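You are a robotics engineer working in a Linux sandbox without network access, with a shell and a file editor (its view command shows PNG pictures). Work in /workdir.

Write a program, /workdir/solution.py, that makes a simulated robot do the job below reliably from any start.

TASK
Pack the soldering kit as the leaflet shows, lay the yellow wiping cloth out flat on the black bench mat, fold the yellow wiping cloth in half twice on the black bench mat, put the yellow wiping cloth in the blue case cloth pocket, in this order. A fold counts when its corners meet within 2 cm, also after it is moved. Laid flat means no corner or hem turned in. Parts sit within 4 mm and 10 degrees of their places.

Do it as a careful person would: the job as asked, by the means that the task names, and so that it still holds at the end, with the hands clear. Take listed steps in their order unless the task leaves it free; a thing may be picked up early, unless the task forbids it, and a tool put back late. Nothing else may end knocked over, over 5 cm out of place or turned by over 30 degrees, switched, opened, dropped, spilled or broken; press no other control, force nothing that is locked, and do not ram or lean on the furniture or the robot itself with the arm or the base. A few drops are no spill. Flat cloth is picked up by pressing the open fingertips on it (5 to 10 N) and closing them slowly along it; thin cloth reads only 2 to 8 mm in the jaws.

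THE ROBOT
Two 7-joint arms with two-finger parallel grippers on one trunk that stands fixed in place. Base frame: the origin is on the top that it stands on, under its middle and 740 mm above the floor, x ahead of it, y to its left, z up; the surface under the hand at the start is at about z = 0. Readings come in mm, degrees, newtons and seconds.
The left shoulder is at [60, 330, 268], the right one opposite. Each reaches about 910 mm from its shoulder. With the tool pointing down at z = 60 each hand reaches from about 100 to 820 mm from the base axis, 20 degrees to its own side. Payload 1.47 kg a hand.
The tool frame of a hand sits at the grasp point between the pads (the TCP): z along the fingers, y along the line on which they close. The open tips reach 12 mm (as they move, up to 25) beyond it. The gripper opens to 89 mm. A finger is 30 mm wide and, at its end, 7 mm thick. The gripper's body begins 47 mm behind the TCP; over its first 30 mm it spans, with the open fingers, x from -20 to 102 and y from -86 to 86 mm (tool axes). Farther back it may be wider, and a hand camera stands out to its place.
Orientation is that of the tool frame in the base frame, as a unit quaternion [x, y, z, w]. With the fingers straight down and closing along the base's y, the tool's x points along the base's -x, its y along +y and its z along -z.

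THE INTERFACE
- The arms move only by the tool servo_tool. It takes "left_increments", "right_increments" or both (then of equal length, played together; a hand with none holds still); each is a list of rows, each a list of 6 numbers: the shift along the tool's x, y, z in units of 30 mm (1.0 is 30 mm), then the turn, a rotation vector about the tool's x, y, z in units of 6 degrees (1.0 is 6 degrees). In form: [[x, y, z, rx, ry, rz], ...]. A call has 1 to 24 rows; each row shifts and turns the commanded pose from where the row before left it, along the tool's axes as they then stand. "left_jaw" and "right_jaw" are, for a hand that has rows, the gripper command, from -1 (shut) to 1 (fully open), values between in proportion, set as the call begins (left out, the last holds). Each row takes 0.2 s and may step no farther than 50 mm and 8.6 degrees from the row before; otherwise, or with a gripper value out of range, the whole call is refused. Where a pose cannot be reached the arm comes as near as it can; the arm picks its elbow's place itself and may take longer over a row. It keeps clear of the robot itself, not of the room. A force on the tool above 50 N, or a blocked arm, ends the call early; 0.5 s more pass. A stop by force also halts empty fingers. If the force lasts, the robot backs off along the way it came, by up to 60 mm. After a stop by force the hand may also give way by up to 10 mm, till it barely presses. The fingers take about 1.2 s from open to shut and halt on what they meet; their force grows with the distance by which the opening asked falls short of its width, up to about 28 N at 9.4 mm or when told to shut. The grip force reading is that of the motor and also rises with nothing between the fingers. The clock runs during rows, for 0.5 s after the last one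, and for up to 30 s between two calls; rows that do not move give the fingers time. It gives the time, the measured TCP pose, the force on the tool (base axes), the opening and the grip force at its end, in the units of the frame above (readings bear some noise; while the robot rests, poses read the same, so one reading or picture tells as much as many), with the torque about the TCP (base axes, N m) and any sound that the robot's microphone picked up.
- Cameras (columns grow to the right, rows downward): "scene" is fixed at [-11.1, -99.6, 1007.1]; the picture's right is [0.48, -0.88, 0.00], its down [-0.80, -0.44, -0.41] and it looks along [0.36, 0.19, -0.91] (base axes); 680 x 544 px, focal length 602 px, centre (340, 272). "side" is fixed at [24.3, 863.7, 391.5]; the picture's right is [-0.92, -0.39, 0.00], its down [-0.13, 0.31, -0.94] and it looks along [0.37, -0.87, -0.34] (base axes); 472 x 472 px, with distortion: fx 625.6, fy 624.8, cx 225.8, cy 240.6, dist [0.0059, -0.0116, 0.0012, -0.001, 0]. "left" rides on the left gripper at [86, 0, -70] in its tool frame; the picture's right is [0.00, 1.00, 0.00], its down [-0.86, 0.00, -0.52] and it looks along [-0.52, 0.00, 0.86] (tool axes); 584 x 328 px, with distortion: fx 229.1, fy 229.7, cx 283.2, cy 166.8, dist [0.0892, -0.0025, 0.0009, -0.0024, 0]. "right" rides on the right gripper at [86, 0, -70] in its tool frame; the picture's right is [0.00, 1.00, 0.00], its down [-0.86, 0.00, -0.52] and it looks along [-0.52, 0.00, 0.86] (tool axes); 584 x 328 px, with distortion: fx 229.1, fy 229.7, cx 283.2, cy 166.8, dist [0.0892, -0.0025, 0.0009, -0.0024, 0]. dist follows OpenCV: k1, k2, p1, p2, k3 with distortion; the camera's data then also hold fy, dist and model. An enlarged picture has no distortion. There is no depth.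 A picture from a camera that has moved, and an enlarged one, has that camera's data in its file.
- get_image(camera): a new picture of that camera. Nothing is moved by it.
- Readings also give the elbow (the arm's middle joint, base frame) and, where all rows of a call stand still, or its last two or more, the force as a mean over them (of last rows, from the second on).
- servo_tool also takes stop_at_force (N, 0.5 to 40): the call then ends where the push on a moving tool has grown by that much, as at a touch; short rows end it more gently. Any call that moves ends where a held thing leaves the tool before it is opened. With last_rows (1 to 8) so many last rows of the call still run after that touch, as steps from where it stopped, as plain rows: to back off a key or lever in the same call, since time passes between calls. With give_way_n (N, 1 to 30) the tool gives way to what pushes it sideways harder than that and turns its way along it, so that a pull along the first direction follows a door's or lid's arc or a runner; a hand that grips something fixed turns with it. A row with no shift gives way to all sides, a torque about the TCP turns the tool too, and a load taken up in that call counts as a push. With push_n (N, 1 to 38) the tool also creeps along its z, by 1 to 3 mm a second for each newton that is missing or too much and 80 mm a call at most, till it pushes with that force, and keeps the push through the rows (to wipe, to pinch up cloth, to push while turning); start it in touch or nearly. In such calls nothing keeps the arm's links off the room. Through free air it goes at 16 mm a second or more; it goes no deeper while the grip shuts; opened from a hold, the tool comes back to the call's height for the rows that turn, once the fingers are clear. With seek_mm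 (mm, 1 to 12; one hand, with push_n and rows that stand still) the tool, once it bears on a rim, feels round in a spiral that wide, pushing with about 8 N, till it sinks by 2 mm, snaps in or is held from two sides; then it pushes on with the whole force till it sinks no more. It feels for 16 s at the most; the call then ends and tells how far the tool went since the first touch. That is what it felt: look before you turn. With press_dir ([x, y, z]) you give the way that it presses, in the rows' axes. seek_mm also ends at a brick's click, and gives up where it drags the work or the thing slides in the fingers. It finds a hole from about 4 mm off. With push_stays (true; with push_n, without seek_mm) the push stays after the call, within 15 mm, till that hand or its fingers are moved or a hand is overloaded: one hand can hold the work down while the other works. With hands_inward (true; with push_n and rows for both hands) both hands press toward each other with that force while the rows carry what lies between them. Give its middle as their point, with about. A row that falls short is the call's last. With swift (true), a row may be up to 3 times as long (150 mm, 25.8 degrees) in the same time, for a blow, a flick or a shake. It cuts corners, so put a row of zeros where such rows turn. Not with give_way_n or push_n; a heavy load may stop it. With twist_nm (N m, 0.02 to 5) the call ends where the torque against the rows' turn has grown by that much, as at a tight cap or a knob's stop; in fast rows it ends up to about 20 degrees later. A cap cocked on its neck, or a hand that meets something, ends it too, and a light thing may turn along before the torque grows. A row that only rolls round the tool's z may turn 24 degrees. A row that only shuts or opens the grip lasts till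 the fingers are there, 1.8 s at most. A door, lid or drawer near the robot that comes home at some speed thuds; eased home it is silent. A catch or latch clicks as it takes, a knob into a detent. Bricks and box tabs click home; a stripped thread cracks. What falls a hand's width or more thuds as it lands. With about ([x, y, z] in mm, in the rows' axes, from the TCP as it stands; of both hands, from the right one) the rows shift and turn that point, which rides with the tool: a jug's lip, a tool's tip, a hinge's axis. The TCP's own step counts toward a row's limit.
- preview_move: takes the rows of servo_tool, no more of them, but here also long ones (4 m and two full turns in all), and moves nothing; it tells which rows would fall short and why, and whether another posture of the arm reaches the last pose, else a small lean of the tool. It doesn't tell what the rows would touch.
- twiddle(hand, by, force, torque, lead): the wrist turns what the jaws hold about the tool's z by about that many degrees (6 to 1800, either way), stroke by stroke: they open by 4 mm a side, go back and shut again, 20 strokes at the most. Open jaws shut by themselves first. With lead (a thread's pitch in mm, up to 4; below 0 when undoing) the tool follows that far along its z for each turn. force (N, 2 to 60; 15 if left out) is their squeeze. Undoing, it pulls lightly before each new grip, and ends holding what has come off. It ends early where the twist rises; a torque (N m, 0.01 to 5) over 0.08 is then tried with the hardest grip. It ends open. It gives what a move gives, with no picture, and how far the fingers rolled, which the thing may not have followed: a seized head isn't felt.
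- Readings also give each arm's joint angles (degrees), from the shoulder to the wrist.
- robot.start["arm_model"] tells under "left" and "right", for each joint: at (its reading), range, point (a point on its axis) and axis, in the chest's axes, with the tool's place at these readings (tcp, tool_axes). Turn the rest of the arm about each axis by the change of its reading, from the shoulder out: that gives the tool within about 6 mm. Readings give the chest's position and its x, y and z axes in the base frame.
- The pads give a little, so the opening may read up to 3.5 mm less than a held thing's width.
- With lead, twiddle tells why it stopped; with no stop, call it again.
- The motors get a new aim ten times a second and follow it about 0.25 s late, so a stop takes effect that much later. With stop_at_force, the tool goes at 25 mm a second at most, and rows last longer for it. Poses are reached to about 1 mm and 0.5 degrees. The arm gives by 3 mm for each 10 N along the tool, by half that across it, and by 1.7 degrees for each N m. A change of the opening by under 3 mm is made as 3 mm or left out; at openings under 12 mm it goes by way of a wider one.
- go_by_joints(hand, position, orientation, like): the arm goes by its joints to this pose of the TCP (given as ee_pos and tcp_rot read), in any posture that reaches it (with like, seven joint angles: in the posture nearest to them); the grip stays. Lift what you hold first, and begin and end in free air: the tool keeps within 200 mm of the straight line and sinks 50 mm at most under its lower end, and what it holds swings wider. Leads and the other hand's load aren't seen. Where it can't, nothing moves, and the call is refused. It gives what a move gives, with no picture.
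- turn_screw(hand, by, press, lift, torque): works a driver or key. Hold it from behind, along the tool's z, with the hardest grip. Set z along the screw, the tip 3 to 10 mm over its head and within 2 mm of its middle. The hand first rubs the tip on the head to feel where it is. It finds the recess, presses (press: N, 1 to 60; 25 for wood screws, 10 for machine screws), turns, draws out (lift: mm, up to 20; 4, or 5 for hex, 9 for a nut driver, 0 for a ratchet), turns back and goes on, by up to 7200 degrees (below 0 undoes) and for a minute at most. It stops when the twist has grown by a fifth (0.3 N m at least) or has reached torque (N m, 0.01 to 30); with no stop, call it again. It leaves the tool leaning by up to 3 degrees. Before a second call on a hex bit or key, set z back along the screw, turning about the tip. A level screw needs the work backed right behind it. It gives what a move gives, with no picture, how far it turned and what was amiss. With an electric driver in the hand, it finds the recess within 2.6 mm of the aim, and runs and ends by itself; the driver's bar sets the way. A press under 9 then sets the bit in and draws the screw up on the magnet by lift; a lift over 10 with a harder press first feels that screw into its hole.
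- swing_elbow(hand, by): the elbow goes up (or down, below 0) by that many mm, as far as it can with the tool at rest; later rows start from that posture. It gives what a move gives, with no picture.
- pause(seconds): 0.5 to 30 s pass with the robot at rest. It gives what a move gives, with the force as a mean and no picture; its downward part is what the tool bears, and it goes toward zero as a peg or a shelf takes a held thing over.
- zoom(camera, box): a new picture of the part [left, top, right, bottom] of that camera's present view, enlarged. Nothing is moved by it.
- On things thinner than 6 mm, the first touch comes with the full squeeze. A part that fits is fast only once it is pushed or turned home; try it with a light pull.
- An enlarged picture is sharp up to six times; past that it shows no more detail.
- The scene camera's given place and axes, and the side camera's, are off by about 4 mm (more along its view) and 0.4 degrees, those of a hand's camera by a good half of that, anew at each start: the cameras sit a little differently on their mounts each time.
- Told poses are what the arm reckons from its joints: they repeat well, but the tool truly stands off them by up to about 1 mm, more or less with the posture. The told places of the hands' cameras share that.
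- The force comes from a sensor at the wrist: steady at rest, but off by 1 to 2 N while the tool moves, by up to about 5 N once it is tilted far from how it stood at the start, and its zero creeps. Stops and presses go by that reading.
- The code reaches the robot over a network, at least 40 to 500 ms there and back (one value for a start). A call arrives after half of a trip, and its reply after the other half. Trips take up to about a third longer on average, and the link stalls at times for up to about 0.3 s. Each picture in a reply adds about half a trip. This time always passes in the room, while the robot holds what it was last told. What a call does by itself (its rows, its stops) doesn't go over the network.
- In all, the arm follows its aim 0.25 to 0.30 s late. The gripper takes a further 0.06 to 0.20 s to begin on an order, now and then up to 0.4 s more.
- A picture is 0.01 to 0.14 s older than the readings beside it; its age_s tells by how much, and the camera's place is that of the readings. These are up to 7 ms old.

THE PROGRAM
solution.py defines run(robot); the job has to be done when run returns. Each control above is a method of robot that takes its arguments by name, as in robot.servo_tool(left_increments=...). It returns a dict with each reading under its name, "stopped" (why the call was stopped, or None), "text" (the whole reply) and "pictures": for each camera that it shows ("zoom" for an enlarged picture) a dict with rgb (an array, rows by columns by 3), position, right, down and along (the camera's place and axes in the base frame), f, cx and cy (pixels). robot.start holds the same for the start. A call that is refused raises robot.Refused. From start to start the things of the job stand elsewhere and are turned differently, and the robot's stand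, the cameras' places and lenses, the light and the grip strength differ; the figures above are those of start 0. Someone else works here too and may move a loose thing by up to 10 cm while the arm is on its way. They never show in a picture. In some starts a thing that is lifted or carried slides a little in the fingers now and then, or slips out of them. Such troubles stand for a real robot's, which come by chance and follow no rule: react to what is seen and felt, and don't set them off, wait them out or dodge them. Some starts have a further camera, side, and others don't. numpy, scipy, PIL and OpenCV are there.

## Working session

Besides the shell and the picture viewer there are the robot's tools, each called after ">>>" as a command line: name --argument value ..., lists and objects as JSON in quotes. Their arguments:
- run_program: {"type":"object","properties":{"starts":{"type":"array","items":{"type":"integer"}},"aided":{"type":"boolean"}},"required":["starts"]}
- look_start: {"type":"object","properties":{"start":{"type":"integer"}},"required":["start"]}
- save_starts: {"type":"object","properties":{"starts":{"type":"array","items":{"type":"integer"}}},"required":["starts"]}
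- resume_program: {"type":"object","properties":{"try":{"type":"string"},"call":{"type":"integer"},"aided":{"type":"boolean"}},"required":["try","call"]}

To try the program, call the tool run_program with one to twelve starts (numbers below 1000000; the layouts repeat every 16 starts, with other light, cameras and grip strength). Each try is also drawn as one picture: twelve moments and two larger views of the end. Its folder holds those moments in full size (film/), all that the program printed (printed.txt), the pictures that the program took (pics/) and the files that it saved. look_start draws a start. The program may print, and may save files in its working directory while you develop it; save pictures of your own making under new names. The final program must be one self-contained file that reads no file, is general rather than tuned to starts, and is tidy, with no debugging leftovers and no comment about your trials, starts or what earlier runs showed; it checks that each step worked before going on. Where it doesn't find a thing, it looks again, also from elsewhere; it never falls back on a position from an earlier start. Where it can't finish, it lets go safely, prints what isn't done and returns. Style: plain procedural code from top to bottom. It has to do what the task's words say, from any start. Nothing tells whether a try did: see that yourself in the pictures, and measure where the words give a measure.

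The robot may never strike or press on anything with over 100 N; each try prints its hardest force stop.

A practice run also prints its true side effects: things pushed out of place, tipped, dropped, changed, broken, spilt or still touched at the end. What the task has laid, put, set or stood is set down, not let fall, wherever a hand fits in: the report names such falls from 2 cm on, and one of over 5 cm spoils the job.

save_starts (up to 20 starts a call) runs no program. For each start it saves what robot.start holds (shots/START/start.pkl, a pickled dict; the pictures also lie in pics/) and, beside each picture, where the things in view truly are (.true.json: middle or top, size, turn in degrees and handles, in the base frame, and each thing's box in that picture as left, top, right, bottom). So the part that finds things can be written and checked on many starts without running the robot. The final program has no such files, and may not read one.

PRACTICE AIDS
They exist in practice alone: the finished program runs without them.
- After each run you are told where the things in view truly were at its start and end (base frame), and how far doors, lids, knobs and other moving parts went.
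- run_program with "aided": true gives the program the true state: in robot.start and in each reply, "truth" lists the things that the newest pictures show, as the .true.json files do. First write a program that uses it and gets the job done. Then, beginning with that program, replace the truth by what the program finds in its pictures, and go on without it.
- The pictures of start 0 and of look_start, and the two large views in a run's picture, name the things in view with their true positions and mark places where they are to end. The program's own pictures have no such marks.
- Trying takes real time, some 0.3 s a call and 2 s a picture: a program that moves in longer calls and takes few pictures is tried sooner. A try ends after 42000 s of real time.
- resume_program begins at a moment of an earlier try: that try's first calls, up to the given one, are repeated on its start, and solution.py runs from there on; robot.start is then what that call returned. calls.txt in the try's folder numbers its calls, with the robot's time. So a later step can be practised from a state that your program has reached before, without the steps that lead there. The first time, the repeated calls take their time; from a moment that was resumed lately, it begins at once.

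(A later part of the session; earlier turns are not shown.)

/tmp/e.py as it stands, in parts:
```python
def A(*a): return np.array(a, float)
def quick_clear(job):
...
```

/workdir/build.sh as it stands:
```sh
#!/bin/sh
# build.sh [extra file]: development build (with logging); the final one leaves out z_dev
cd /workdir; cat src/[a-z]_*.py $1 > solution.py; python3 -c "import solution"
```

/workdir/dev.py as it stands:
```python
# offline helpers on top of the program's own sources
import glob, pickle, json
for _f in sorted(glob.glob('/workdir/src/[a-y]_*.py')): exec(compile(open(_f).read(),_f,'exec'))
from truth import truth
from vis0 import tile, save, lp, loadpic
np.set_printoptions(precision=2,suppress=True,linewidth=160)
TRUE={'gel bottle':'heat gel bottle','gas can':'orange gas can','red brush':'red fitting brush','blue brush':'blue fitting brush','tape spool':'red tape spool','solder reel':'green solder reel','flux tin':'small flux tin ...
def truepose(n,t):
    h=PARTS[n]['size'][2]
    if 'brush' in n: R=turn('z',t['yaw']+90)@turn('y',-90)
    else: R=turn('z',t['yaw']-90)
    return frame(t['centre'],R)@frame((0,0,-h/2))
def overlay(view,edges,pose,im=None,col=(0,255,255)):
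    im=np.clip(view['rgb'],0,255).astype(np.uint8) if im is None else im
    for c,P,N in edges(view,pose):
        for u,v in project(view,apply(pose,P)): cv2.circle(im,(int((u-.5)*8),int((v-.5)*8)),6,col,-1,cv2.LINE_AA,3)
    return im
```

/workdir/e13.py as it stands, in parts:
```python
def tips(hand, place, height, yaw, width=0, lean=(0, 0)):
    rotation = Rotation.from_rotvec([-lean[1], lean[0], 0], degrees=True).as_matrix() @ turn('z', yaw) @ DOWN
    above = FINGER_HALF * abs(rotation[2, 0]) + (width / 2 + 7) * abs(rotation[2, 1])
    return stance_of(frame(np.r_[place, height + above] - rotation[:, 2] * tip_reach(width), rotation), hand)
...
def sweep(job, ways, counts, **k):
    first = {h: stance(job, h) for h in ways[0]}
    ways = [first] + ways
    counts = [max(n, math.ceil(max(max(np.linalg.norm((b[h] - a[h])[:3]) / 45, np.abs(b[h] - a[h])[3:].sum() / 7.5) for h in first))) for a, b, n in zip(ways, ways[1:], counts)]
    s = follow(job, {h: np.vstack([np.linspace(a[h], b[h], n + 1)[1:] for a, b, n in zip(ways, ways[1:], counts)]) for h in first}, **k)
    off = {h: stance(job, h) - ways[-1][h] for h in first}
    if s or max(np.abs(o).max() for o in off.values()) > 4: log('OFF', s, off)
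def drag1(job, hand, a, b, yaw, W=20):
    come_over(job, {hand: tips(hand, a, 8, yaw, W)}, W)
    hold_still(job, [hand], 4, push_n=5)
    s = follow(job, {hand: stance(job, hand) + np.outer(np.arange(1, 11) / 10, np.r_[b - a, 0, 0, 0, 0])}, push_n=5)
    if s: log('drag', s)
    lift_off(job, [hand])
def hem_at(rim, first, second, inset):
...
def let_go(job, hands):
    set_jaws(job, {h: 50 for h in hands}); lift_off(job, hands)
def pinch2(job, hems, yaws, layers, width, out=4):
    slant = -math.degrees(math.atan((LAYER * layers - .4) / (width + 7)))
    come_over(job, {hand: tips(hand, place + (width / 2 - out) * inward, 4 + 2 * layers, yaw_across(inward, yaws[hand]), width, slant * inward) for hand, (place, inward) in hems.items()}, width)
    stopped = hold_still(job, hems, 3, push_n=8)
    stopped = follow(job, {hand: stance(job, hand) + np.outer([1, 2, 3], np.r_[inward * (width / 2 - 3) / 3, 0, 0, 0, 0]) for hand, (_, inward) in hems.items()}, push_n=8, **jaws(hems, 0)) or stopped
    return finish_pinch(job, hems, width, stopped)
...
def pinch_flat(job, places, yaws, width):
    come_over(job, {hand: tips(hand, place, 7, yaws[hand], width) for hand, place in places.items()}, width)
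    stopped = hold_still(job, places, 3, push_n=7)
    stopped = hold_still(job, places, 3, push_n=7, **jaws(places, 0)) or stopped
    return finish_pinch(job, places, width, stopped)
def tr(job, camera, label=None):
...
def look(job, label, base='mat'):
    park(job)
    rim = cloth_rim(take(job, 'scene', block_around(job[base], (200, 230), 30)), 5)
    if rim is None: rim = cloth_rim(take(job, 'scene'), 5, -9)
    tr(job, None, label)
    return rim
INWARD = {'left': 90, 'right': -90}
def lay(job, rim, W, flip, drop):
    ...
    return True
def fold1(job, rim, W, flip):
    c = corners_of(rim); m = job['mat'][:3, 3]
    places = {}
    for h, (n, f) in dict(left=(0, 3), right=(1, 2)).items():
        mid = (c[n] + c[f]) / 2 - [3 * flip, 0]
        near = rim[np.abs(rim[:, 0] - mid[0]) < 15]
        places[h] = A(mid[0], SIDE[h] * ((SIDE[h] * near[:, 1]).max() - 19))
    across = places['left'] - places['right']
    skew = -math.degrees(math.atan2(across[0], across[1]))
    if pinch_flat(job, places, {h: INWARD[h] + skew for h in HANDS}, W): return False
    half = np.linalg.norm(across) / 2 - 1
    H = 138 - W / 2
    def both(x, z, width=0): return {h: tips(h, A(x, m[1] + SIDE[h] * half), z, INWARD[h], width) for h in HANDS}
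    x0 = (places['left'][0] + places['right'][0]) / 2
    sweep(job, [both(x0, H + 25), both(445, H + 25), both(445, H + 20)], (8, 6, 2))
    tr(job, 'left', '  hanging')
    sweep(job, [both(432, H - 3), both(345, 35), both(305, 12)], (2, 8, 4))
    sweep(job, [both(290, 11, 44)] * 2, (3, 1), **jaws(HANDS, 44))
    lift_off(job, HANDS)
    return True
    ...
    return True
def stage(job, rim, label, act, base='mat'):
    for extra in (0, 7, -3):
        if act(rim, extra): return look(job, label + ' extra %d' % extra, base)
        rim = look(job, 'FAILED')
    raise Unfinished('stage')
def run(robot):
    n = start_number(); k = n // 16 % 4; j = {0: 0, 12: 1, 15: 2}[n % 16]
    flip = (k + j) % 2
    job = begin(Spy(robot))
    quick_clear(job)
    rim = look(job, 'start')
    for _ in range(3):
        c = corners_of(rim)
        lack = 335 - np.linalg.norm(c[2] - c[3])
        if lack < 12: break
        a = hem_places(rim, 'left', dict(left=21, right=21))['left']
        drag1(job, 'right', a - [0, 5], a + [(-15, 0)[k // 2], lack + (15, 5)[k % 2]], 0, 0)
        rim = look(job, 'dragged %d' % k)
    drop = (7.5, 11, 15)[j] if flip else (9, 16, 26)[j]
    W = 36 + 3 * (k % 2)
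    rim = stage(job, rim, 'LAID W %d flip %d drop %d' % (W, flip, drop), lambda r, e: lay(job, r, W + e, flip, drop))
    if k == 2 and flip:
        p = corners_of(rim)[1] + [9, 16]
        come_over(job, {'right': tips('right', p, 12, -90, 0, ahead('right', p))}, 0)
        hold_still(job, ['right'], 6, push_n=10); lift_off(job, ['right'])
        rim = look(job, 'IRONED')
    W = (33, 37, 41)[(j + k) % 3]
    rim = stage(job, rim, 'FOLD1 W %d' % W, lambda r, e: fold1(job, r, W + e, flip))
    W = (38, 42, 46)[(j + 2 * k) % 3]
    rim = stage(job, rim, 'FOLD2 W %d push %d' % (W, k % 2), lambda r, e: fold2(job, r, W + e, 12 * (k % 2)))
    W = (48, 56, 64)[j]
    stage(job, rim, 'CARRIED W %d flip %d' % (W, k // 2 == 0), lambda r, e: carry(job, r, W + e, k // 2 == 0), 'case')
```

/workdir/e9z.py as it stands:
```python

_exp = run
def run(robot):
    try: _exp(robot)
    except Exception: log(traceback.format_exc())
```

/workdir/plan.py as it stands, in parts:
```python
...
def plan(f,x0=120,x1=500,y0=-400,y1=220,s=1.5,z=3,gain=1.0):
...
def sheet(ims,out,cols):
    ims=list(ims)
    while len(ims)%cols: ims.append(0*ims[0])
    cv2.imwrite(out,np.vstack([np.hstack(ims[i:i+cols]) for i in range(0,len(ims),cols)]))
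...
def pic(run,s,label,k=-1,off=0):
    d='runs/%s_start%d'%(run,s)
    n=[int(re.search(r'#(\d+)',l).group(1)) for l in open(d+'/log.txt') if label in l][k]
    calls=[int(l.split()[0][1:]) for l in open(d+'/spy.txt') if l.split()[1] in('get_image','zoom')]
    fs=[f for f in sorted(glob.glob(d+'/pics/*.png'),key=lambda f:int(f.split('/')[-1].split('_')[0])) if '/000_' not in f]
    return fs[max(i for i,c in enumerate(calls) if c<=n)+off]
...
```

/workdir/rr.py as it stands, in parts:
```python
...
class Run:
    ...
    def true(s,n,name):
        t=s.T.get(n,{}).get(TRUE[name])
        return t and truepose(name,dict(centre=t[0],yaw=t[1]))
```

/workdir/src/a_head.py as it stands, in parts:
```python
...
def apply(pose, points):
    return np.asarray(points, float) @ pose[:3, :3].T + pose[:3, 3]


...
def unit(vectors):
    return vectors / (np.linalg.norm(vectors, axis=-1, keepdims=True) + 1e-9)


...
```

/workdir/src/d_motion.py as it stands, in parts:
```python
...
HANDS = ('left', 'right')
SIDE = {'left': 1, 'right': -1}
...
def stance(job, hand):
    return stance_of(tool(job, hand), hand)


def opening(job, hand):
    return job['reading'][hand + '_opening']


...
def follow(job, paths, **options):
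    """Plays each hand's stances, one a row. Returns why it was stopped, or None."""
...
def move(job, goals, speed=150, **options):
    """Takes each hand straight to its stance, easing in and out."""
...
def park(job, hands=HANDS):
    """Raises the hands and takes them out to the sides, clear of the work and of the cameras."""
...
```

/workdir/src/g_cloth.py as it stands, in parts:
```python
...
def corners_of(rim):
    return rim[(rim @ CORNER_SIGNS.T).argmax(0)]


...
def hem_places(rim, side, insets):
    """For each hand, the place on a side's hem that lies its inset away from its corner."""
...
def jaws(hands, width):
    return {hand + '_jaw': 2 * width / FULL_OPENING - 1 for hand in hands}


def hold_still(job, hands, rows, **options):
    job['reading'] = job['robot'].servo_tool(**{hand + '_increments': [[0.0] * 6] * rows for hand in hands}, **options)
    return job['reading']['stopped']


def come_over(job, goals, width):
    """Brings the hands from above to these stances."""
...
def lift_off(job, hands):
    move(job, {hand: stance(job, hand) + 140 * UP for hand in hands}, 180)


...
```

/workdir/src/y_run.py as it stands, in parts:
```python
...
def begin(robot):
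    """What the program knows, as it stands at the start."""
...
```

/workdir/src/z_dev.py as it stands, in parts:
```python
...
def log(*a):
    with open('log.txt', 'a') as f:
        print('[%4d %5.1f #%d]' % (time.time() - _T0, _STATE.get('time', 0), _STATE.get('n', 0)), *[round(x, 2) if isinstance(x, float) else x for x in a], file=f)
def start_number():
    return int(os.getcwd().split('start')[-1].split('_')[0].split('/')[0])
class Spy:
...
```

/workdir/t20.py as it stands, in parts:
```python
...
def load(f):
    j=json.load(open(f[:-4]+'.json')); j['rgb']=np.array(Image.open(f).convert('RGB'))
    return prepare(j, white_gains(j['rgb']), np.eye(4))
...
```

```bash
cd /workdir; sed -n 1,135p src/g_cloth.py; cat plan.py; cat cl2.sh; nproc; free -g
```

```text
# ---------------------------------------------------------------- seeing the cloth

CLOTH_SIZE = np.array([278, 336])
LAYER = 1.5
# The corners are listed near left, near right, far right, far left.
CORNER_SIGNS = np.array([[-1, 1], [-1, -1], [1, -1], [1, 1]])
# Each side of the cloth: its outward direction, and each hand's corner of it.
SIDES = {'left': ((0, 1), {'right': 0, 'left': 3}), 'right': ((0, -1), {'right': 1, 'left': 2}),
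         'near': ((-1, 0), {'left': 0, 'right': 1}), 'far': ((1, 0), {'left': 3, 'right': 2})}


def cloth_rim(view, height, margin=8):
    """The rim of the largest yellow patch in a view, on a level plane; None unless it is seen whole."""
    shape = tuple(BENCH_SIZE // 2)
    plan = (bench_map(view, mask(view, 'yellow'), BENCH_CORNER, shape, 2, height) > .5).astype(np.uint8)
    plan = cv2.morphologyEx(cv2.morphologyEx(plan, cv2.MORPH_CLOSE, np.ones((3, 3))), cv2.MORPH_OPEN, np.ones((3, 3)))
    rim = max(cv2.findContours(plan, cv2.RETR_EXTERNAL, cv2.CHAIN_APPROX_NONE)[0], key=cv2.contourArea, default=None)
    if rim is None or cv2.contourArea(rim) < 1500:
        return None
    rim = rim[:, 0, ::-1] * 2.0 + BENCH_CORNER
    return rim if in_view(view, project(view, np.c_[rim, np.full(len(rim), height)]), margin).all() else None


def look_at_cloth(job, base='mat'):
    """The cloth's rim as seen from above."""
    park(job)
    rim = cloth_rim(take(job, 'scene', block_around(job[base], (200, 230), 30)), 5)
    if rim is None:
        rim = cloth_rim(take(job, 'scene'), 5, -9)
    if rim is None:
        raise Unfinished('the cloth was not found')
    log('cloth', corners_of(rim).astype(int).tolist(), 'area %.3f' % (area_of(rim) / CLOTH_SIZE.prod()))
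    truth_cloth(job)
    return rim


def corners_of(rim):
    return rim[(rim @ CORNER_SIGNS.T).argmax(0)]


def area_of(rim):
    return cv2.contourArea(rim.astype(np.float32))


def hem_places(rim, side, insets):
    """For each hand, the place on a side's hem that lies its inset away from its corner."""
    outward, indices = SIDES[side]
    corners = corners_of(rim)
    places = {}
    for hand in HANDS:
        along = unit(corners[indices[other(hand)]] - corners[indices[hand]])
        across = unit(outward - along * (along @ outward))
        offsets = rim - corners[indices[hand]] - insets[hand] * along
        depth = (offsets @ across)[np.abs(offsets @ along) < 13].max()
        places[hand] = corners[indices[hand]] + insets[hand] * along + depth * across
    return places


# ---------------------------------------------------------------- handling the cloth

WRIST = 267
PINCH_WIDTH = 44
WIPE_WIDTH = 48


def reach_lean(hand, place, least=0):
    """How far the wrist has to lean along x and y, so that the arm neither folds up nor stretches out."""
    x, y = place[0] - 60, place[1] - 330 * SIDE[hand]
    ahead = math.sqrt(max(0, 275 ** 2 - y * y)) - x
    aside = abs(y) - math.sqrt(700 ** 2 - x * x)
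    lean = np.degrees(np.arcsin(np.clip(np.array([ahead, aside]) / WRIST, 0, .7)))
    return np.array([max(lean[0], least), lean[1] * SIDE[hand]])


def tips_at(hand, place, height, yaw, width=0, slant=(0, 0)):
    """The stance with the fingertips' middle over a place and their lowest point at a height."""
    lean = reach_lean(hand, place, 12 if place[0] < 260 and abs(yaw) < 45 else 0) + slant
    rotation = Rotation.from_rotvec([-lean[1], lean[0], 0], degrees=True).as_matrix() @ turn('z', yaw) @ DOWN
    above = FINGER_HALF * abs(rotation[2, 0]) + (width / 2 + 7) * abs(rotation[2, 1])
    return stance_of(frame(np.r_[place, height + above] - rotation[:, 2] * tip_reach(width), rotation), hand)


def jaws(hands, width):
    return {hand + '_jaw': 2 * width / FULL_OPENING - 1 for hand in hands}


def hold_still(job, hands, rows, **options):
    job['reading'] = job['robot'].servo_tool(**{hand + '_increments': [[0.0] * 6] * rows for hand in hands}, **options)
    return job['reading']['stopped']


def come_over(job, goals, width):
    """Brings the hands from above to these stances."""
    set_jaws(job, {hand: width for hand in goals})
    for lift, speed in ((150, 220), (25, 220), (0, 100)):
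        stopped = move(job, {hand: goal + lift * UP for hand, goal in goals.items()}, speed)
        off = {hand: stance(job, hand) - goal - lift * UP for hand, goal in goals.items()}
        if stopped or max(np.abs(each).max() for each in off.values()) > 4:
            log('  OFF', lift, stopped, off)


def lift_off(job, hands):
    move(job, {hand: stance(job, hand) + 140 * UP for hand in hands}, 180)


def drag_side(job, rim, side, targets):
    """Presses on the two corners of one side and draws them to their targets."""
    outward, indices = SIDES[side]
    outward, corners = np.array(outward), corners_of(rim)
    starts = {hand: place - 12 * outward for hand, place in hem_places(rim, side, dict(left=18, right=18)).items()}
    ends = {hand: starts[hand] + targets[index] - corners[index] for hand, index in indices.items()}
    yaws = {hand: 90 * SIDE[hand] * abs(outward[0]) for hand in HANDS}
    if V['sweep'] and side == 'left' and ends['right'][1] - starts['right'][1] > 150:
        come_over(job, {hand: tips_at(hand, starts[hand] + [0, 28 * (hand == 'right')], 7.5, yaws[hand]) for hand in HANDS}, 0)
        starts['right'] = starts['right'] - [0, 22]
        move(job, {'right': tips_at('right', starts['right'], 7.5, 0)}, 60)
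        take(job, 'right'); truth_cloth(job, 'right')
    else:
        come_over(job, {hand: tips_at(hand, starts[hand], 8, yaws[hand]) for hand in HANDS}, 0)
    count = int(np.clip(max(np.linalg.norm(ends[hand] - starts[hand]) for hand in HANDS) / 10, 3, 24))
    if V['push']:
        stopped = hold_still(job, HANDS, 4, push_n=5)
        paths = {hand: np.array([tips_at(hand, place, 0, yaws[hand]) for place in np.linspace(starts[hand], ends[hand], count + 1)])
                 for hand in HANDS}
        log('  pressed', bool(stopped), [(stance(job, hand) - paths[hand][0])[:3] for hand in HANDS], [job['reading'][hand + '_force'] for hand in HANDS])
        stopped = follow(job, {hand: path[1:] - path[0] + stance(job, hand) for hand, path in paths.items()}, push_n=5)
    else:
        paths = {hand: np.array([tips_at(hand, place, 1.5, yaws[hand]) for place in np.linspace(starts[hand], ends[hand], count + 1)])
                 for hand in HANDS}
        stopped = follow(job, {hand: np.vstack([path[0] + 2 * UP, path[0], path[0], path[1:]]) for hand, path in paths.items()})
    log('  dragged', side, stopped, [(stance(job, hand) - paths[hand][-1])[:3] for hand in HANDS], [job['reading'][hand + '_force'] for hand in HANDS])
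    lift_off(job, HANDS)


# plan view (x up, y left) of a scene picture with a 50 mm grid
from dev import *
def plan(f,x0=120,x1=500,y0=-400,y1=220,s=1.5,z=3,gain=1.0):
    v=prepare(loadpic(f[:-4] if f.endswith('.png') else f),np.ones(3),np.eye(4))
    n,m=int((x1-x0)*s),int((y1-y0)*s)
    im=np.dstack([bench_map(v,v['rgb'][...,c],(x0,y0),(n,m),1/s,z) for c in range(3)])[::-1,::-1]
    im=np.clip(im*gain,0,255).astype(np.uint8).copy()
    for x in range(-(-x0//50)*50,x1,50):
        cv2.putText(im,str(x),(0,int((x1-x)*s)),0,.35,(255,255,255),1)
        for y in range(-(-y0//50)*50,y1,50): cv2.circle(im,(int((y1-y)*s),int((x1-x)*s)),1,(255,0,0),-1)
    for y in range(-(-y0//50)*50,y1,50): cv2.putText(im,str(y),(int((y1-y)*s)-10,10),0,.35,(255,255,255),1)
    return im[...,::-1].copy()
def sheet(ims,out,cols):
    ims=list(ims)
    while len(ims)%cols: ims.append(0*ims[0])
    cv2.imwrite(out,np.vstack([np.hstack(ims[i:i+cols]) for i in range(0,len(ims),cols)]))
import re
def pic(run,s,label,k=-1,off=0):
    d='runs/%s_start%d'%(run,s)
    n=[int(re.search(r'#(\d+)',l).group(1)) for l in open(d+'/log.txt') if label in l][k]
    calls=[int(l.split()[0][1:]) for l in open(d+'/spy.txt') if l.split()[1] in('get_image','zoom')]
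    fs=[f for f in sorted(glob.glob(d+'/pics/*.png'),key=lambda f:int(f.split('/')[-1].split('_')[0])) if '/000_' not in f]
    return fs[max(i for i,c in enumerate(calls) if c<=n)+off]
def crop(f,size=400,margin=25):
    im=cv2.imread(f); v=prepare(loadpic(f[:-4]),np.ones(3),np.eye(4))
    m=cv2.morphologyEx((mask(v,'yellow')>.5).astype(np.uint8),cv2.MORPH_OPEN,np.ones((5,5)))
    x,y,w,h=cv2.boundingRect(max(cv2.findContours(m,0,1)[0],key=cv2.contourArea)); r=max(w,h)//2+margin
    im=np.pad(im,((r,r),(r,r),(0,0))); cx,cy=x+w//2+r,y+h//2+r
    im=cv2.resize(im[cy-r:cy+r,cx-r:cx+r],(size,size),interpolation=cv2.INTER_CUBIC)
    cv2.putText(im,f.split('/')[1][4:]+' '+f.split('/')[-1][:-4],(3,12),0,.4,(255,255,255),1); return im
#!/bin/sh
r=$1; shift
for s in "$@"; do echo "== $s"; grep -v -e calibrate -e rewinding -e '] start' -e dragged -e '  fold2' -e '  carry' ${X:+-e "$X"} runs/${r}_start$s/log.txt | sed -e "s/array//g; s/  */ /g; s/[{}']//g; s/^\[[^#]*//; s/, /,/g; s/ extra 0//; s/False 0 //; s/\(pinched[^]]*\]\).*/\1/; s/\.0 / /g" | cut -c1-${W:-170}; done
2
               total        used        free      shared  buff/cache   available
Mem:               3           0           3           0           0           3
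Swap:              0           0           0
```

```bash
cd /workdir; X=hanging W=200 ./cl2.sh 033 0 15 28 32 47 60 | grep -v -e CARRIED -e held
```

```text
== 0
#71] pinched 36 [(2.4,27.8),(2.4,28.3)]
#82] LAID W 36 flip 0 drop 9 [[186,168,7],[177,-144,3],[438,-166,3],[445,167,4]] top 17 open 0.96 d [259,261,312,333,418,410]
#91] pinched 33 False 2 [(1.9,22.5),(0.0,18.7)]
#98] FAILED [[204,187,5],[181,-145,3],[439,-160,5],[440,175,3]] top 20 open 0.94 d [236,258,332,335,419,411]
#107] pinched 40 False 1 [(2.4,22.2),(2.4,27.6)]
#118] FOLD1 W 33 extra 7 [[439,164,3],[409,-166,3],[439,-157,3],[404,175,3]] top 17 open 0.53 d [36,31,331,333,321,341]
#125] pinched 38 [(9.6,27.9)]
#132] FOLD2 W 38 push 0 [[439,164,3],[413,174,18],[440,173,16],[408,176,4]] top 36 open 0.27 d [33,27,31,34,15,15]
#139] pinched 48 [(8.8,25.3)]
== 15
#78] pinched 36 [(2.4,27.9),(2.4,27.6)]
#89] LAID W 36 flip 0 drop 26 [[184,69,4],[182,-252,3],[456,-268,3],[450,67,5]] top 16 open 0.99 d [266,274,321,335,433,416]
#98] pinched 41 False 1 [(2.4,12.3),(2.4,20.1)]
#109] FOLD1 W 41 [[424,77,3],[427,-255,3],[428,-267,3],[424,69,7]] top 17 open 0.51 d [8,12,332,336,344,324]
#118] pinched 46 False 1 [(3.5,27.5)]
#125] FOLD2 W 46 push 0 [[424,77,3],[424,70,22],[423,95,15],[427,67,4]] top 34 open 0.27 d [10,25,20,30,21,18]
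#134] pinched 64 False 1 [(8.3,27.9)]
== 28
#71] pinched 39 [(2.4,28.2),(2.4,28.1)]
#82] LAID W 39 flip 0 drop 16 [[180,172,5],[178,-148,3],[447,-165,3],[446,169,4]] top 15 open 0.99 d [266,269,320,334,429,415]
#91] pinched 41 False 1 [(2.4,21.7),(2.4,27.8)]
#102] FOLD1 W 41 [[408,182,3],[412,-152,3],[440,-160,3],[416,175,3]] top 25 open 0.55 d [10,29,334,335,343,327]
#109] pinched 38 [(2.4,27.9)]
#116] FOLD2 W 38 push 1 [[408,182,3],[424,49,9],[405,196,32],[416,175,3]] top 34 open 0.29 d [10,149,134,37,32,126]
#123] pinched 56 [(3.1,27.9)]
== 32
#83] pinched 36 [(2.3,27.8),(2.3,28.4)]
#94] LAID W 36 flip 0 drop 9 [[191,174,3],[179,-149,3],[443,-166,4],[447,166,4]] top 17 open 0.96 d [256,264,323,332,423,413]
#103] pinched 41 False 2 [(2.3,22.6),(2.3,21.1)]
#114] FOLD1 W 41 [[422,178,5],[426,-155,3],[427,-166,4],[424,171,4]] top 17 open 0.51 d [7,11,333,337,344,326]
#123] pinched 42 False 1 [(4.0,27.8)]
#130] FOLD2 W 42 push 0 [[422,177,4],[413,175,18],[412,188,21],[426,171,4]] top 35 open 0.26 d [7,13,16,27,22,19]
#137] pinched 48 [(4.8,27.9)]
== 47
#65] drag stopped in row 10 (right hand): the force on the tool passed its limit at 50 N (the readings are from after the stop); the commanded pose is now the measured one
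#90] pinched 36 [(2.3,28.2),(2.3,27.5)]
#101] LAID W 36 flip 0 drop 26 [[182,69,5],[180,-252,3],[449,-268,3],[449,64,3]] top 25 open 0.95 d [267,269,321,332,429,414]
#110] pinched 37 False 2 [(1.9,18.3),(1.5,26.5)]
#122] FOLD1 W 37 [[419,75,3],[427,-256,3],[424,-272,3],[425,62,3]] top 19 open 0.52 d [14,16,331,334,347,318]
#129] pinched 38 [(2.3,28.2)]
#136] FOLD2 W 38 push 0 [[419,75,3],[428,-75,22],[421,72,25],[426,62,3]] top 35 open 0.29 d [14,147,151,24,22,138]
#145] pinched 64 False 1 [(3.4,7.8)]
== 60
#71] pinched 39 [(2.5,27.9),(2.5,27.7)]
#82] LAID W 39 flip 0 drop 16 [[179,172,4],[177,-148,3],[444,-166,4],[445,169,3]] top 16 open 0.99 d [266,267,320,335,429,415]
#89] pinched 37 [(2.2,10.6),(2.2,10.9)]
#100] FOLD1 W 37 [[374,193,3],[416,-139,3],[421,-178,3],[436,159,3]] top 26 open 0.58 d [70,39,334,337,373,298]
#107] pinched 42 [(2.9,27.8)]
#114] FOLD2 W 42 push 1 [[374,193,3],[404,42,9],[396,238,9],[435,154,3]] top 33 open 0.31 d [72,196,154,92,50,116]
#121] pinched 56 [(3.2,28.3)]
```

```bash
cd /workdir; python3 - <<'E'
import json
t=json.load(open('shots/0/pics/000_scene.true.json'))
t=t if isinstance(t,list) else t.get('things',t)
for x in t:
    if 'cloth' in x['name']: print(x)
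E
python3 -c "import mujoco; print(mujoco.__version__)"; pip list 2>/dev/null | head -40
```

```text
{'name': 'yellow wiping cloth', 'centre': [309.0, -221.0, 6.0], 'corners': [[168.0, -327.0, 1.0], [441.0, -354.0, 1.0], [446.0, -119.0, 4.0], [175.0, -148.0, 3.0]], 'top_z': 31.0, 'own_corners': [[175.0, -148.0, 3.0], [168.0, -327.0, 1.0], [441.0, -354.0, 1.0], [446.0, -119.0, 4.0]], 'lies_open': 0.64, 'box': [418, 299, 593, 505]}
{'name': 'blue case cloth pocket', 'top': [431.0, 330.0, 4.0], 'size': [212.0, 179.0], 'yaw': 90.0}
3.10.0
```

```bash
cd /workdir; python3 - <<'E'
from plan import *
ims=[]
for s,dy in((28,0),(32,0),(15,-100)):
    ims.append(plan(pic('033',s,'LAID'),150,480,dy-200,dy+210,1.3,gain=1.0))
for s,dy in((28,0),(32,0),(15,-100)):
    ims.append(plan(pic('033',s,'FOLD1'),150,480,dy-200,dy+210,1.3,gain=1.0))
sheet(ims,'v/a1.png',3)
E
```

```text
(no output)
```

View /workdir/v/a1.png

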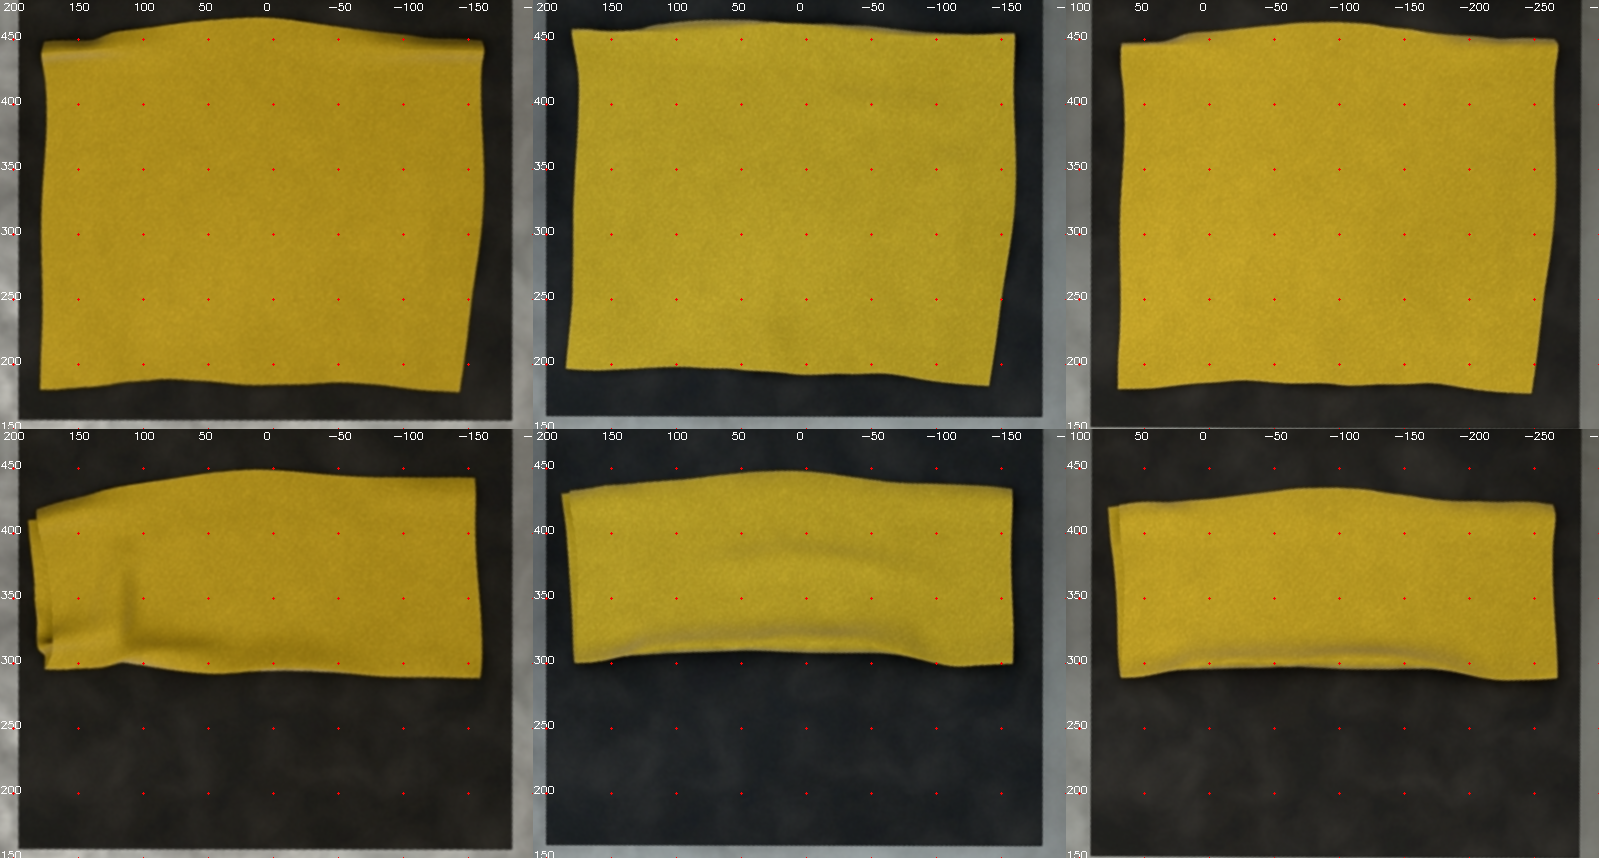

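```bash
cd /workdir
python3 - <<'E'
s=open('e13.py').read()
head=s[:s.index('def fold1(')]
open('h14.py','w').write(head+s[s.index('def stage('):s.index('def run(')])
E
cat > e14.py <<'E'
def side_at(rim, h, length):
    c = corners_of(rim); n = dict(left=0, right=1)[h]
    x = c[n, 0] + length
    near = rim[np.abs(rim[:, 0] - x) < 12]
    return A(x, SIDE[h] * (SIDE[h] * near[:, 1]).max())
def fold1(job, rim, W, away, shift=0):
    m = job['mat'][:3, 3]
    places = {h: side_at(rim, h, 138) - [0, SIDE[h] * 19] for h in HANDS}
    across = places['left'] - places['right']
    skew = -math.degrees(math.atan2(across[0], across[1]))
    log('  mid', places)
    if pinch_flat(job, places, {h: INWARD[h] + skew for h in HANDS}, W): return False
    half = np.linalg.norm(across) / 2 - 1
    H = 138 - W / 2
    def both(x, z, width=0, y=0): return {h: tips(h, A(x, m[1] + y + SIDE[h] * half), z, INWARD[h], width) for h in HANDS}
    x0 = (places['left'][0] + places['right'][0]) / 2
    s, X = (1, 280) if away else (-1, 445)
    sweep(job, [both(x0, H + 25), both(X, H + 25), both(X, H + 20)], (8, 6, 2))
    sweep(job, [both(X + 13 * s, H - 3), both(X + s * (H - 18), 35, y=shift), both(X + s * (H + 22), 12, y=shift)], (2, 8, 4))
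    sweep(job, [both(X + s * (H + 37), 11, W + 3, shift)] * 2, (3, 1), **jaws(HANDS, W + 3))
    lift_off(job, HANDS)
    return True
def ends(rim):
    (a, _), (b, _) = hem_at(rim, 1, 2, None), hem_at(rim, 0, 3, None)
    c = corners_of(rim)
    ya, yb = [math.degrees(math.atan2(e[1], e[0])) for e in (c[2] - c[1], c[3] - c[0])]
    return a, b, ya, yb
def nrm(y): return A(-math.sin(math.radians(y)), math.cos(math.radians(y)))
def fold2_u(job, rim, W, drop):
    a, b, ya, yb = ends(rim); m = job['mat'][:3, 3]
    if pinch2(job, {'right': (a, nrm(ya))}, {'right': 0}, 2, W, 5): return False
    L = 335 - (W - 8); y0 = m[1] - 165
    def at(y, z, width=0, x=390): return {'right': tips('right', A(x, y), z, 0, width)}
    sweep(job, [at(y0 + 70, 120, x=a[0]), at(y0 + 10, L - 40), at(y0, L + 22), at(y0, L + 18)], (5, 6, 6, 2))
    tr(job, 'right', '  hanging %d' % y0)
    sweep(job, [at(y0 + 25, L - 2), at(y0 + 65, L - 30), at(y0 + 240, 100), at(y0 + 305, 65)], (3, 3, 10, 5))
    c = tr(job, 'right', '  trailing')
    t = (c[0] + c[3]) / 2 if c is not None else A(390, y0 + 25, 0)
    yt = t[1] + 20
    sweep(job, [at(y0 + 250, 110), at(yt + 120, 125), at(yt + 30, 60), at(yt, drop)], (4, 5, 6, 4))
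    tr(job, 'right', '  held %d' % yt)
    sweep(job, [at(yt - 8, drop, 62)] * 2, (3, 1), **jaws(['right'], 62))
    lift_off(job, ['right'])
    return True
def fold2_c(job, rim, W, out, tab, wide):
    b, a, yb, ya = ends(rim)
    way = unit(b - a)
    if pinch2(job, {'left': (a, -nrm(ya))}, {'left': 0}, 2, W, out): return False
    start, end = a + (W - out - 3) * way, b - tab * way
    follow(job, {'left': [tips('left', start + (1 - math.cos(p)) / 2 * (end - start), 17 + 90 * math.sin(p) ** 1.3, ya + (yb - ya) * p / math.pi) for p in np.linspace(0, np.pi - 1e-6, 21)[1:]]})
    tr(job, 'left', '  held %d' % end[1])
    sweep(job, [{'left': tips('left', end + (wide / 2 - 2) * way, 14, yb, wide)}] * 2, (3, 1), **jaws(['left'], wide))
    lift_off(job, ['left'])
    return True
def stow(job, rim, W, height):
    a, b, ya, yb = ends(rim)
    if pinch2(job, {'left': (b, -nrm(yb))}, {'left': 180}, 4, W, 6): return False
    P = apply(job['case'], (86, 0, 0))
    def at(x, y, z, width=0): return {'left': tips('left', A(x, y), z, 180, width)}
    y = stance(job, 'left')[1]
    sweep(job, [at(b[0] + 5, y + 20, height - 15), at(P[0] - 12, P[1] - 150, height), at(P[0] - 4, P[1] - 70, height), at(P[0], P[1] + 20, height - 10), at(P[0], P[1] + 62, 24)], (4, 8, 6, 7, 5))
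    tr(job, 'left', '  dragged %.1f' % opening(job, 'left'))
    sweep(job, [at(P[0], P[1] + 66, 24, 50)] * 2, (3, 1), **jaws(['left'], 50))
    lift_off(job, ['left'])
    return True
def run(robot):
    n = start_number(); k = n // 16 % 6; j = {0: 0, 12: 1}[n % 16]; i = 2 * k + j
    kind = 'UUUUUUPPPPCC'[i]
    job = begin(Spy(robot))
    quick_clear(job)
    rim = look(job, 'start')
    for _ in range(3):
        c = corners_of(rim)
        lack = 335 - np.linalg.norm(c[2] - c[3])
        if lack < 12: break
        a = hem_places(rim, 'left', dict(left=21, right=21))['left']
        drag1(job, 'right', a - [0, 5], a + [-8, lack + 10], 0, 0)
        rim = look(job, 'dragged %d' % k)
    rim = stage(job, rim, 'LAID', lambda r, e: lay(job, r, 38 + e, 0, 20))
    pull = (0, 18, 28)[i % 3]
    if pull:
        p = corners_of(rim)[1] + [22, 10]
        drag1(job, 'right', p, p + [-3, -pull], 0, 0)
        rim = look(job, 'SQUARED %d' % pull)
    if kind == 'P':
        p = side_at(rim, 'left', 206)
        if not pinch2(job, {'left': (p, A(0, -1))}, {'left': 0}, 1, 36):
            sweep(job, [{'left': tips('left', p - [0, 14], 16, 0, 56)}] * 2, (3, 1), **jaws(['left'], 56)); lift_off(job, ['left'])
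        rim = look(job, 'MARKED')
    W = (41, 48, 56)[(i + i // 3) % 3]
    rim = stage(job, rim, 'FOLD1 W %d' % W, lambda r, e: fold1(job, r, W + e, kind != 'U', 20 * (i == 3)))
    if kind == 'U':
        W, drop = (44, 50)[i % 2], (18, 26, 34)[i // 2]
        rim = stage(job, rim, 'FOLD2 U W %d drop %d' % (W, drop), lambda r, e: fold2_u(job, r, W + e, drop))
    elif kind == 'P':
        W = (32, 38)[i % 2]
        rim = stage(job, rim, 'FOLD2 P W %d' % W, lambda r, e: fold2_c(job, r, W + e, 7, W - 14, 44))
    else:
        rim = stage(job, rim, 'FOLD2 C', lambda r, e: fold2_c(job, r, 44 + e, 5, 30, 56))
        a, b, ya, yb = ends(rim)
        come_over(job, {'right': tips('right', a + [0, 40], 14, 0, 0)}, 0)
        move(job, {'right': tips('right', a + [0, 5], 12, 0, 0)}, 50)
        for _ in range(4): hold_still(job, ['right'], 24, push_n=12)
        lift_off(job, ['right'])
        rim = look(job, 'IRONED')
        come_over(job, {'right': tips('right', a + [0, 60], 14, 0, 34)}, 34)
        move(job, {'right': tips('right', a + [0, 22], 12, 0, 34)}, 50)
        hold_still(job, ['right'], 3, push_n=7); hold_still(job, ['right'], 8, push_n=7, **jaws(['right'], 0))
        log('  repair', opening(job, 'right'))
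        let_go(job, ['right'])
        rim = look(job, 'REPAIRED')
    W, height = (48, 58)[i // 2 % 2], (62, 80)[i % 2]
    stage(job, rim, 'STOWED W %d h %d' % (W, height), lambda r, e: stow(job, r, W + e, height), 'case')
E
cat dry.py; sed -n 1,60p mock.py
```

```text
def rect(x0,x1,y0,y1):
    return np.vstack([np.linspace(a,b,100) for a,b in (((x0,y0),(x0,y1)),((x0,y1),(x1,y1)),((x1,y1),(x1,y0)),((x1,y0),(x0,y0)))])
def run(robot):
    job = begin(Spy(robot)); park(job)
    for dy in (0,-100):
        job['mat']=frame((322,dy,0)); job['case']=frame((345,330+dy,0))
        for flip in (0,1):
            log(lay(job,rect(170,440,dy-350,dy-15),30,flip,9)); park(job)
            log(fold1(job,rect(185,460,dy-168,dy+168),30,flip)); park(job)
            log(fold2(job,rect(290,430,dy-168,dy+168),38,12)); park(job)
            log(carry(job,rect(290,430,dy,dy+168),52,flip)); park(job)
"""Dry run of solution.py against a kinematic stand-in (start pictures only)."""
import pickle, sys, os, json, glob, numpy as np
from scipy.spatial.transform import Rotation as R
class Mock:
    class Refused(Exception): pass
    def __init__(s, n):
        s.start = pickle.load(open('/workdir/shots/%d/start.pkl' % n, 'rb'))
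        d = json.load(open(glob.glob('/workdir/shots/%d/pics/*scene*.true.json' % n)[0]))
        s.start['truth'] = d if isinstance(d, list) else d['things']
        s.r = dict(s.start); s.r['stopped'] = None
    def reply(s, **k): return {**s.r, 'text': '', **k}
    def servo_tool(s, **k):
        lens = {len(k[h + '_increments']) for h in ('left', 'right') if h + '_increments' in k}
        assert len(lens) == 1 and 1 <= max(lens) <= 24, lens
        for h in ('left', 'right'):
            p, q = np.array(s.r[h + '_ee_pos'], float), R.from_quat(s.r[h + '_tcp_rot'])
            for row in k.get(h + '_increments', []):
                row = np.array(row)
                if np.linalg.norm(row[:3]) * 30 > 50 or np.linalg.norm(row[3:]) * 6 > 8.6: raise s.Refused('row too long %s' % row)
                p = p + q.apply(row[:3] * 30); q = q * R.from_rotvec(row[3:] * 6, degrees=True)
            s.r[h + '_ee_pos'], s.r[h + '_tcp_rot'] = p.tolist(), q.as_quat().tolist()
            if h + '_jaw' in k: s.r[h + '_opening'] = max((k[h + '_jaw'] + 1) * 44.5, 2.3)
        s.r['time'] += .5 + .2 * max(lens)
        return s.reply()
    def get_image(s, camera): return s.reply()
    def zoom(s, camera, box): return s.reply(pictures={'zoom': s.start['pictures'][camera]})
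    def pause(s, seconds): return s.reply()
    def preview_move(s, **k): return s.reply()
    def go_by_joints(s, **k): return s.reply()
for n in map(int, sys.argv[1:]):
    d = '/tmp/mock/x_start%d' % n; os.makedirs(d, exist_ok=True); os.chdir(d)
    for f in glob.glob('*.txt'): os.remove(f)
    g = {}; exec(compile(open('/workdir/solution.py').read(), 'solution.py', 'exec'), g)
    m = Mock(n % 16); g['run'](m); print(n, 'ok, sim', round(m.r['time']))
```

```bash
cd /workdir; cat > dry.py <<'E'
def rect(x0,x1,y0,y1):
    return np.vstack([np.linspace(a,b,100) for a,b in (((x0,y0),(x0,y1)),((x0,y1),(x1,y1)),((x1,y1),(x1,y0)),((x1,y0),(x0,y0)))])
def look(job, label, base='mat'):
    park(job); log(label)
    return {'st':rect(170,440,-350,-15),'LA':rect(185,460,-168,168),'SQ':rect(185,460,-168,168),'MA':rect(185,460,-168,168)}.get(label[:2]) if label[:2] in('st','LA','SQ','MA') else rect(290,430,-168,168) if 'FOLD1' in label else rect(300,440,-140,30)
E
cat qc.py h14.py e14.py dry.py e9z.py > /tmp/e.py; ./build.sh /tmp/e.py; python3 mock.py 0 28 48 80; grep -h -e Error -e OFF /tmp/mock/x_start{0,28,48,80}/log.txt | head;  tail -n 2 /tmp/mock/x_start80/log.txt; cat qc.py h14.py e14.py e9z.py > /tmp/e.py; ./build.sh /tmp/e.py
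```

```text
0 ok, sim 214
28 ok, sim 217
48 ok, sim 224
80 ok, sim 278
[   4 267.4 #148]   dragged 2.3 [[175, -148, 3], [168, -327, 1], [441, -354, 1], [446, -119, 4]] top 31.0 open 0.64 d [272, 274, 179, 235, 336, 347]
[   4 278.2 #154] STOWED W 58 h 62 extra 0
```

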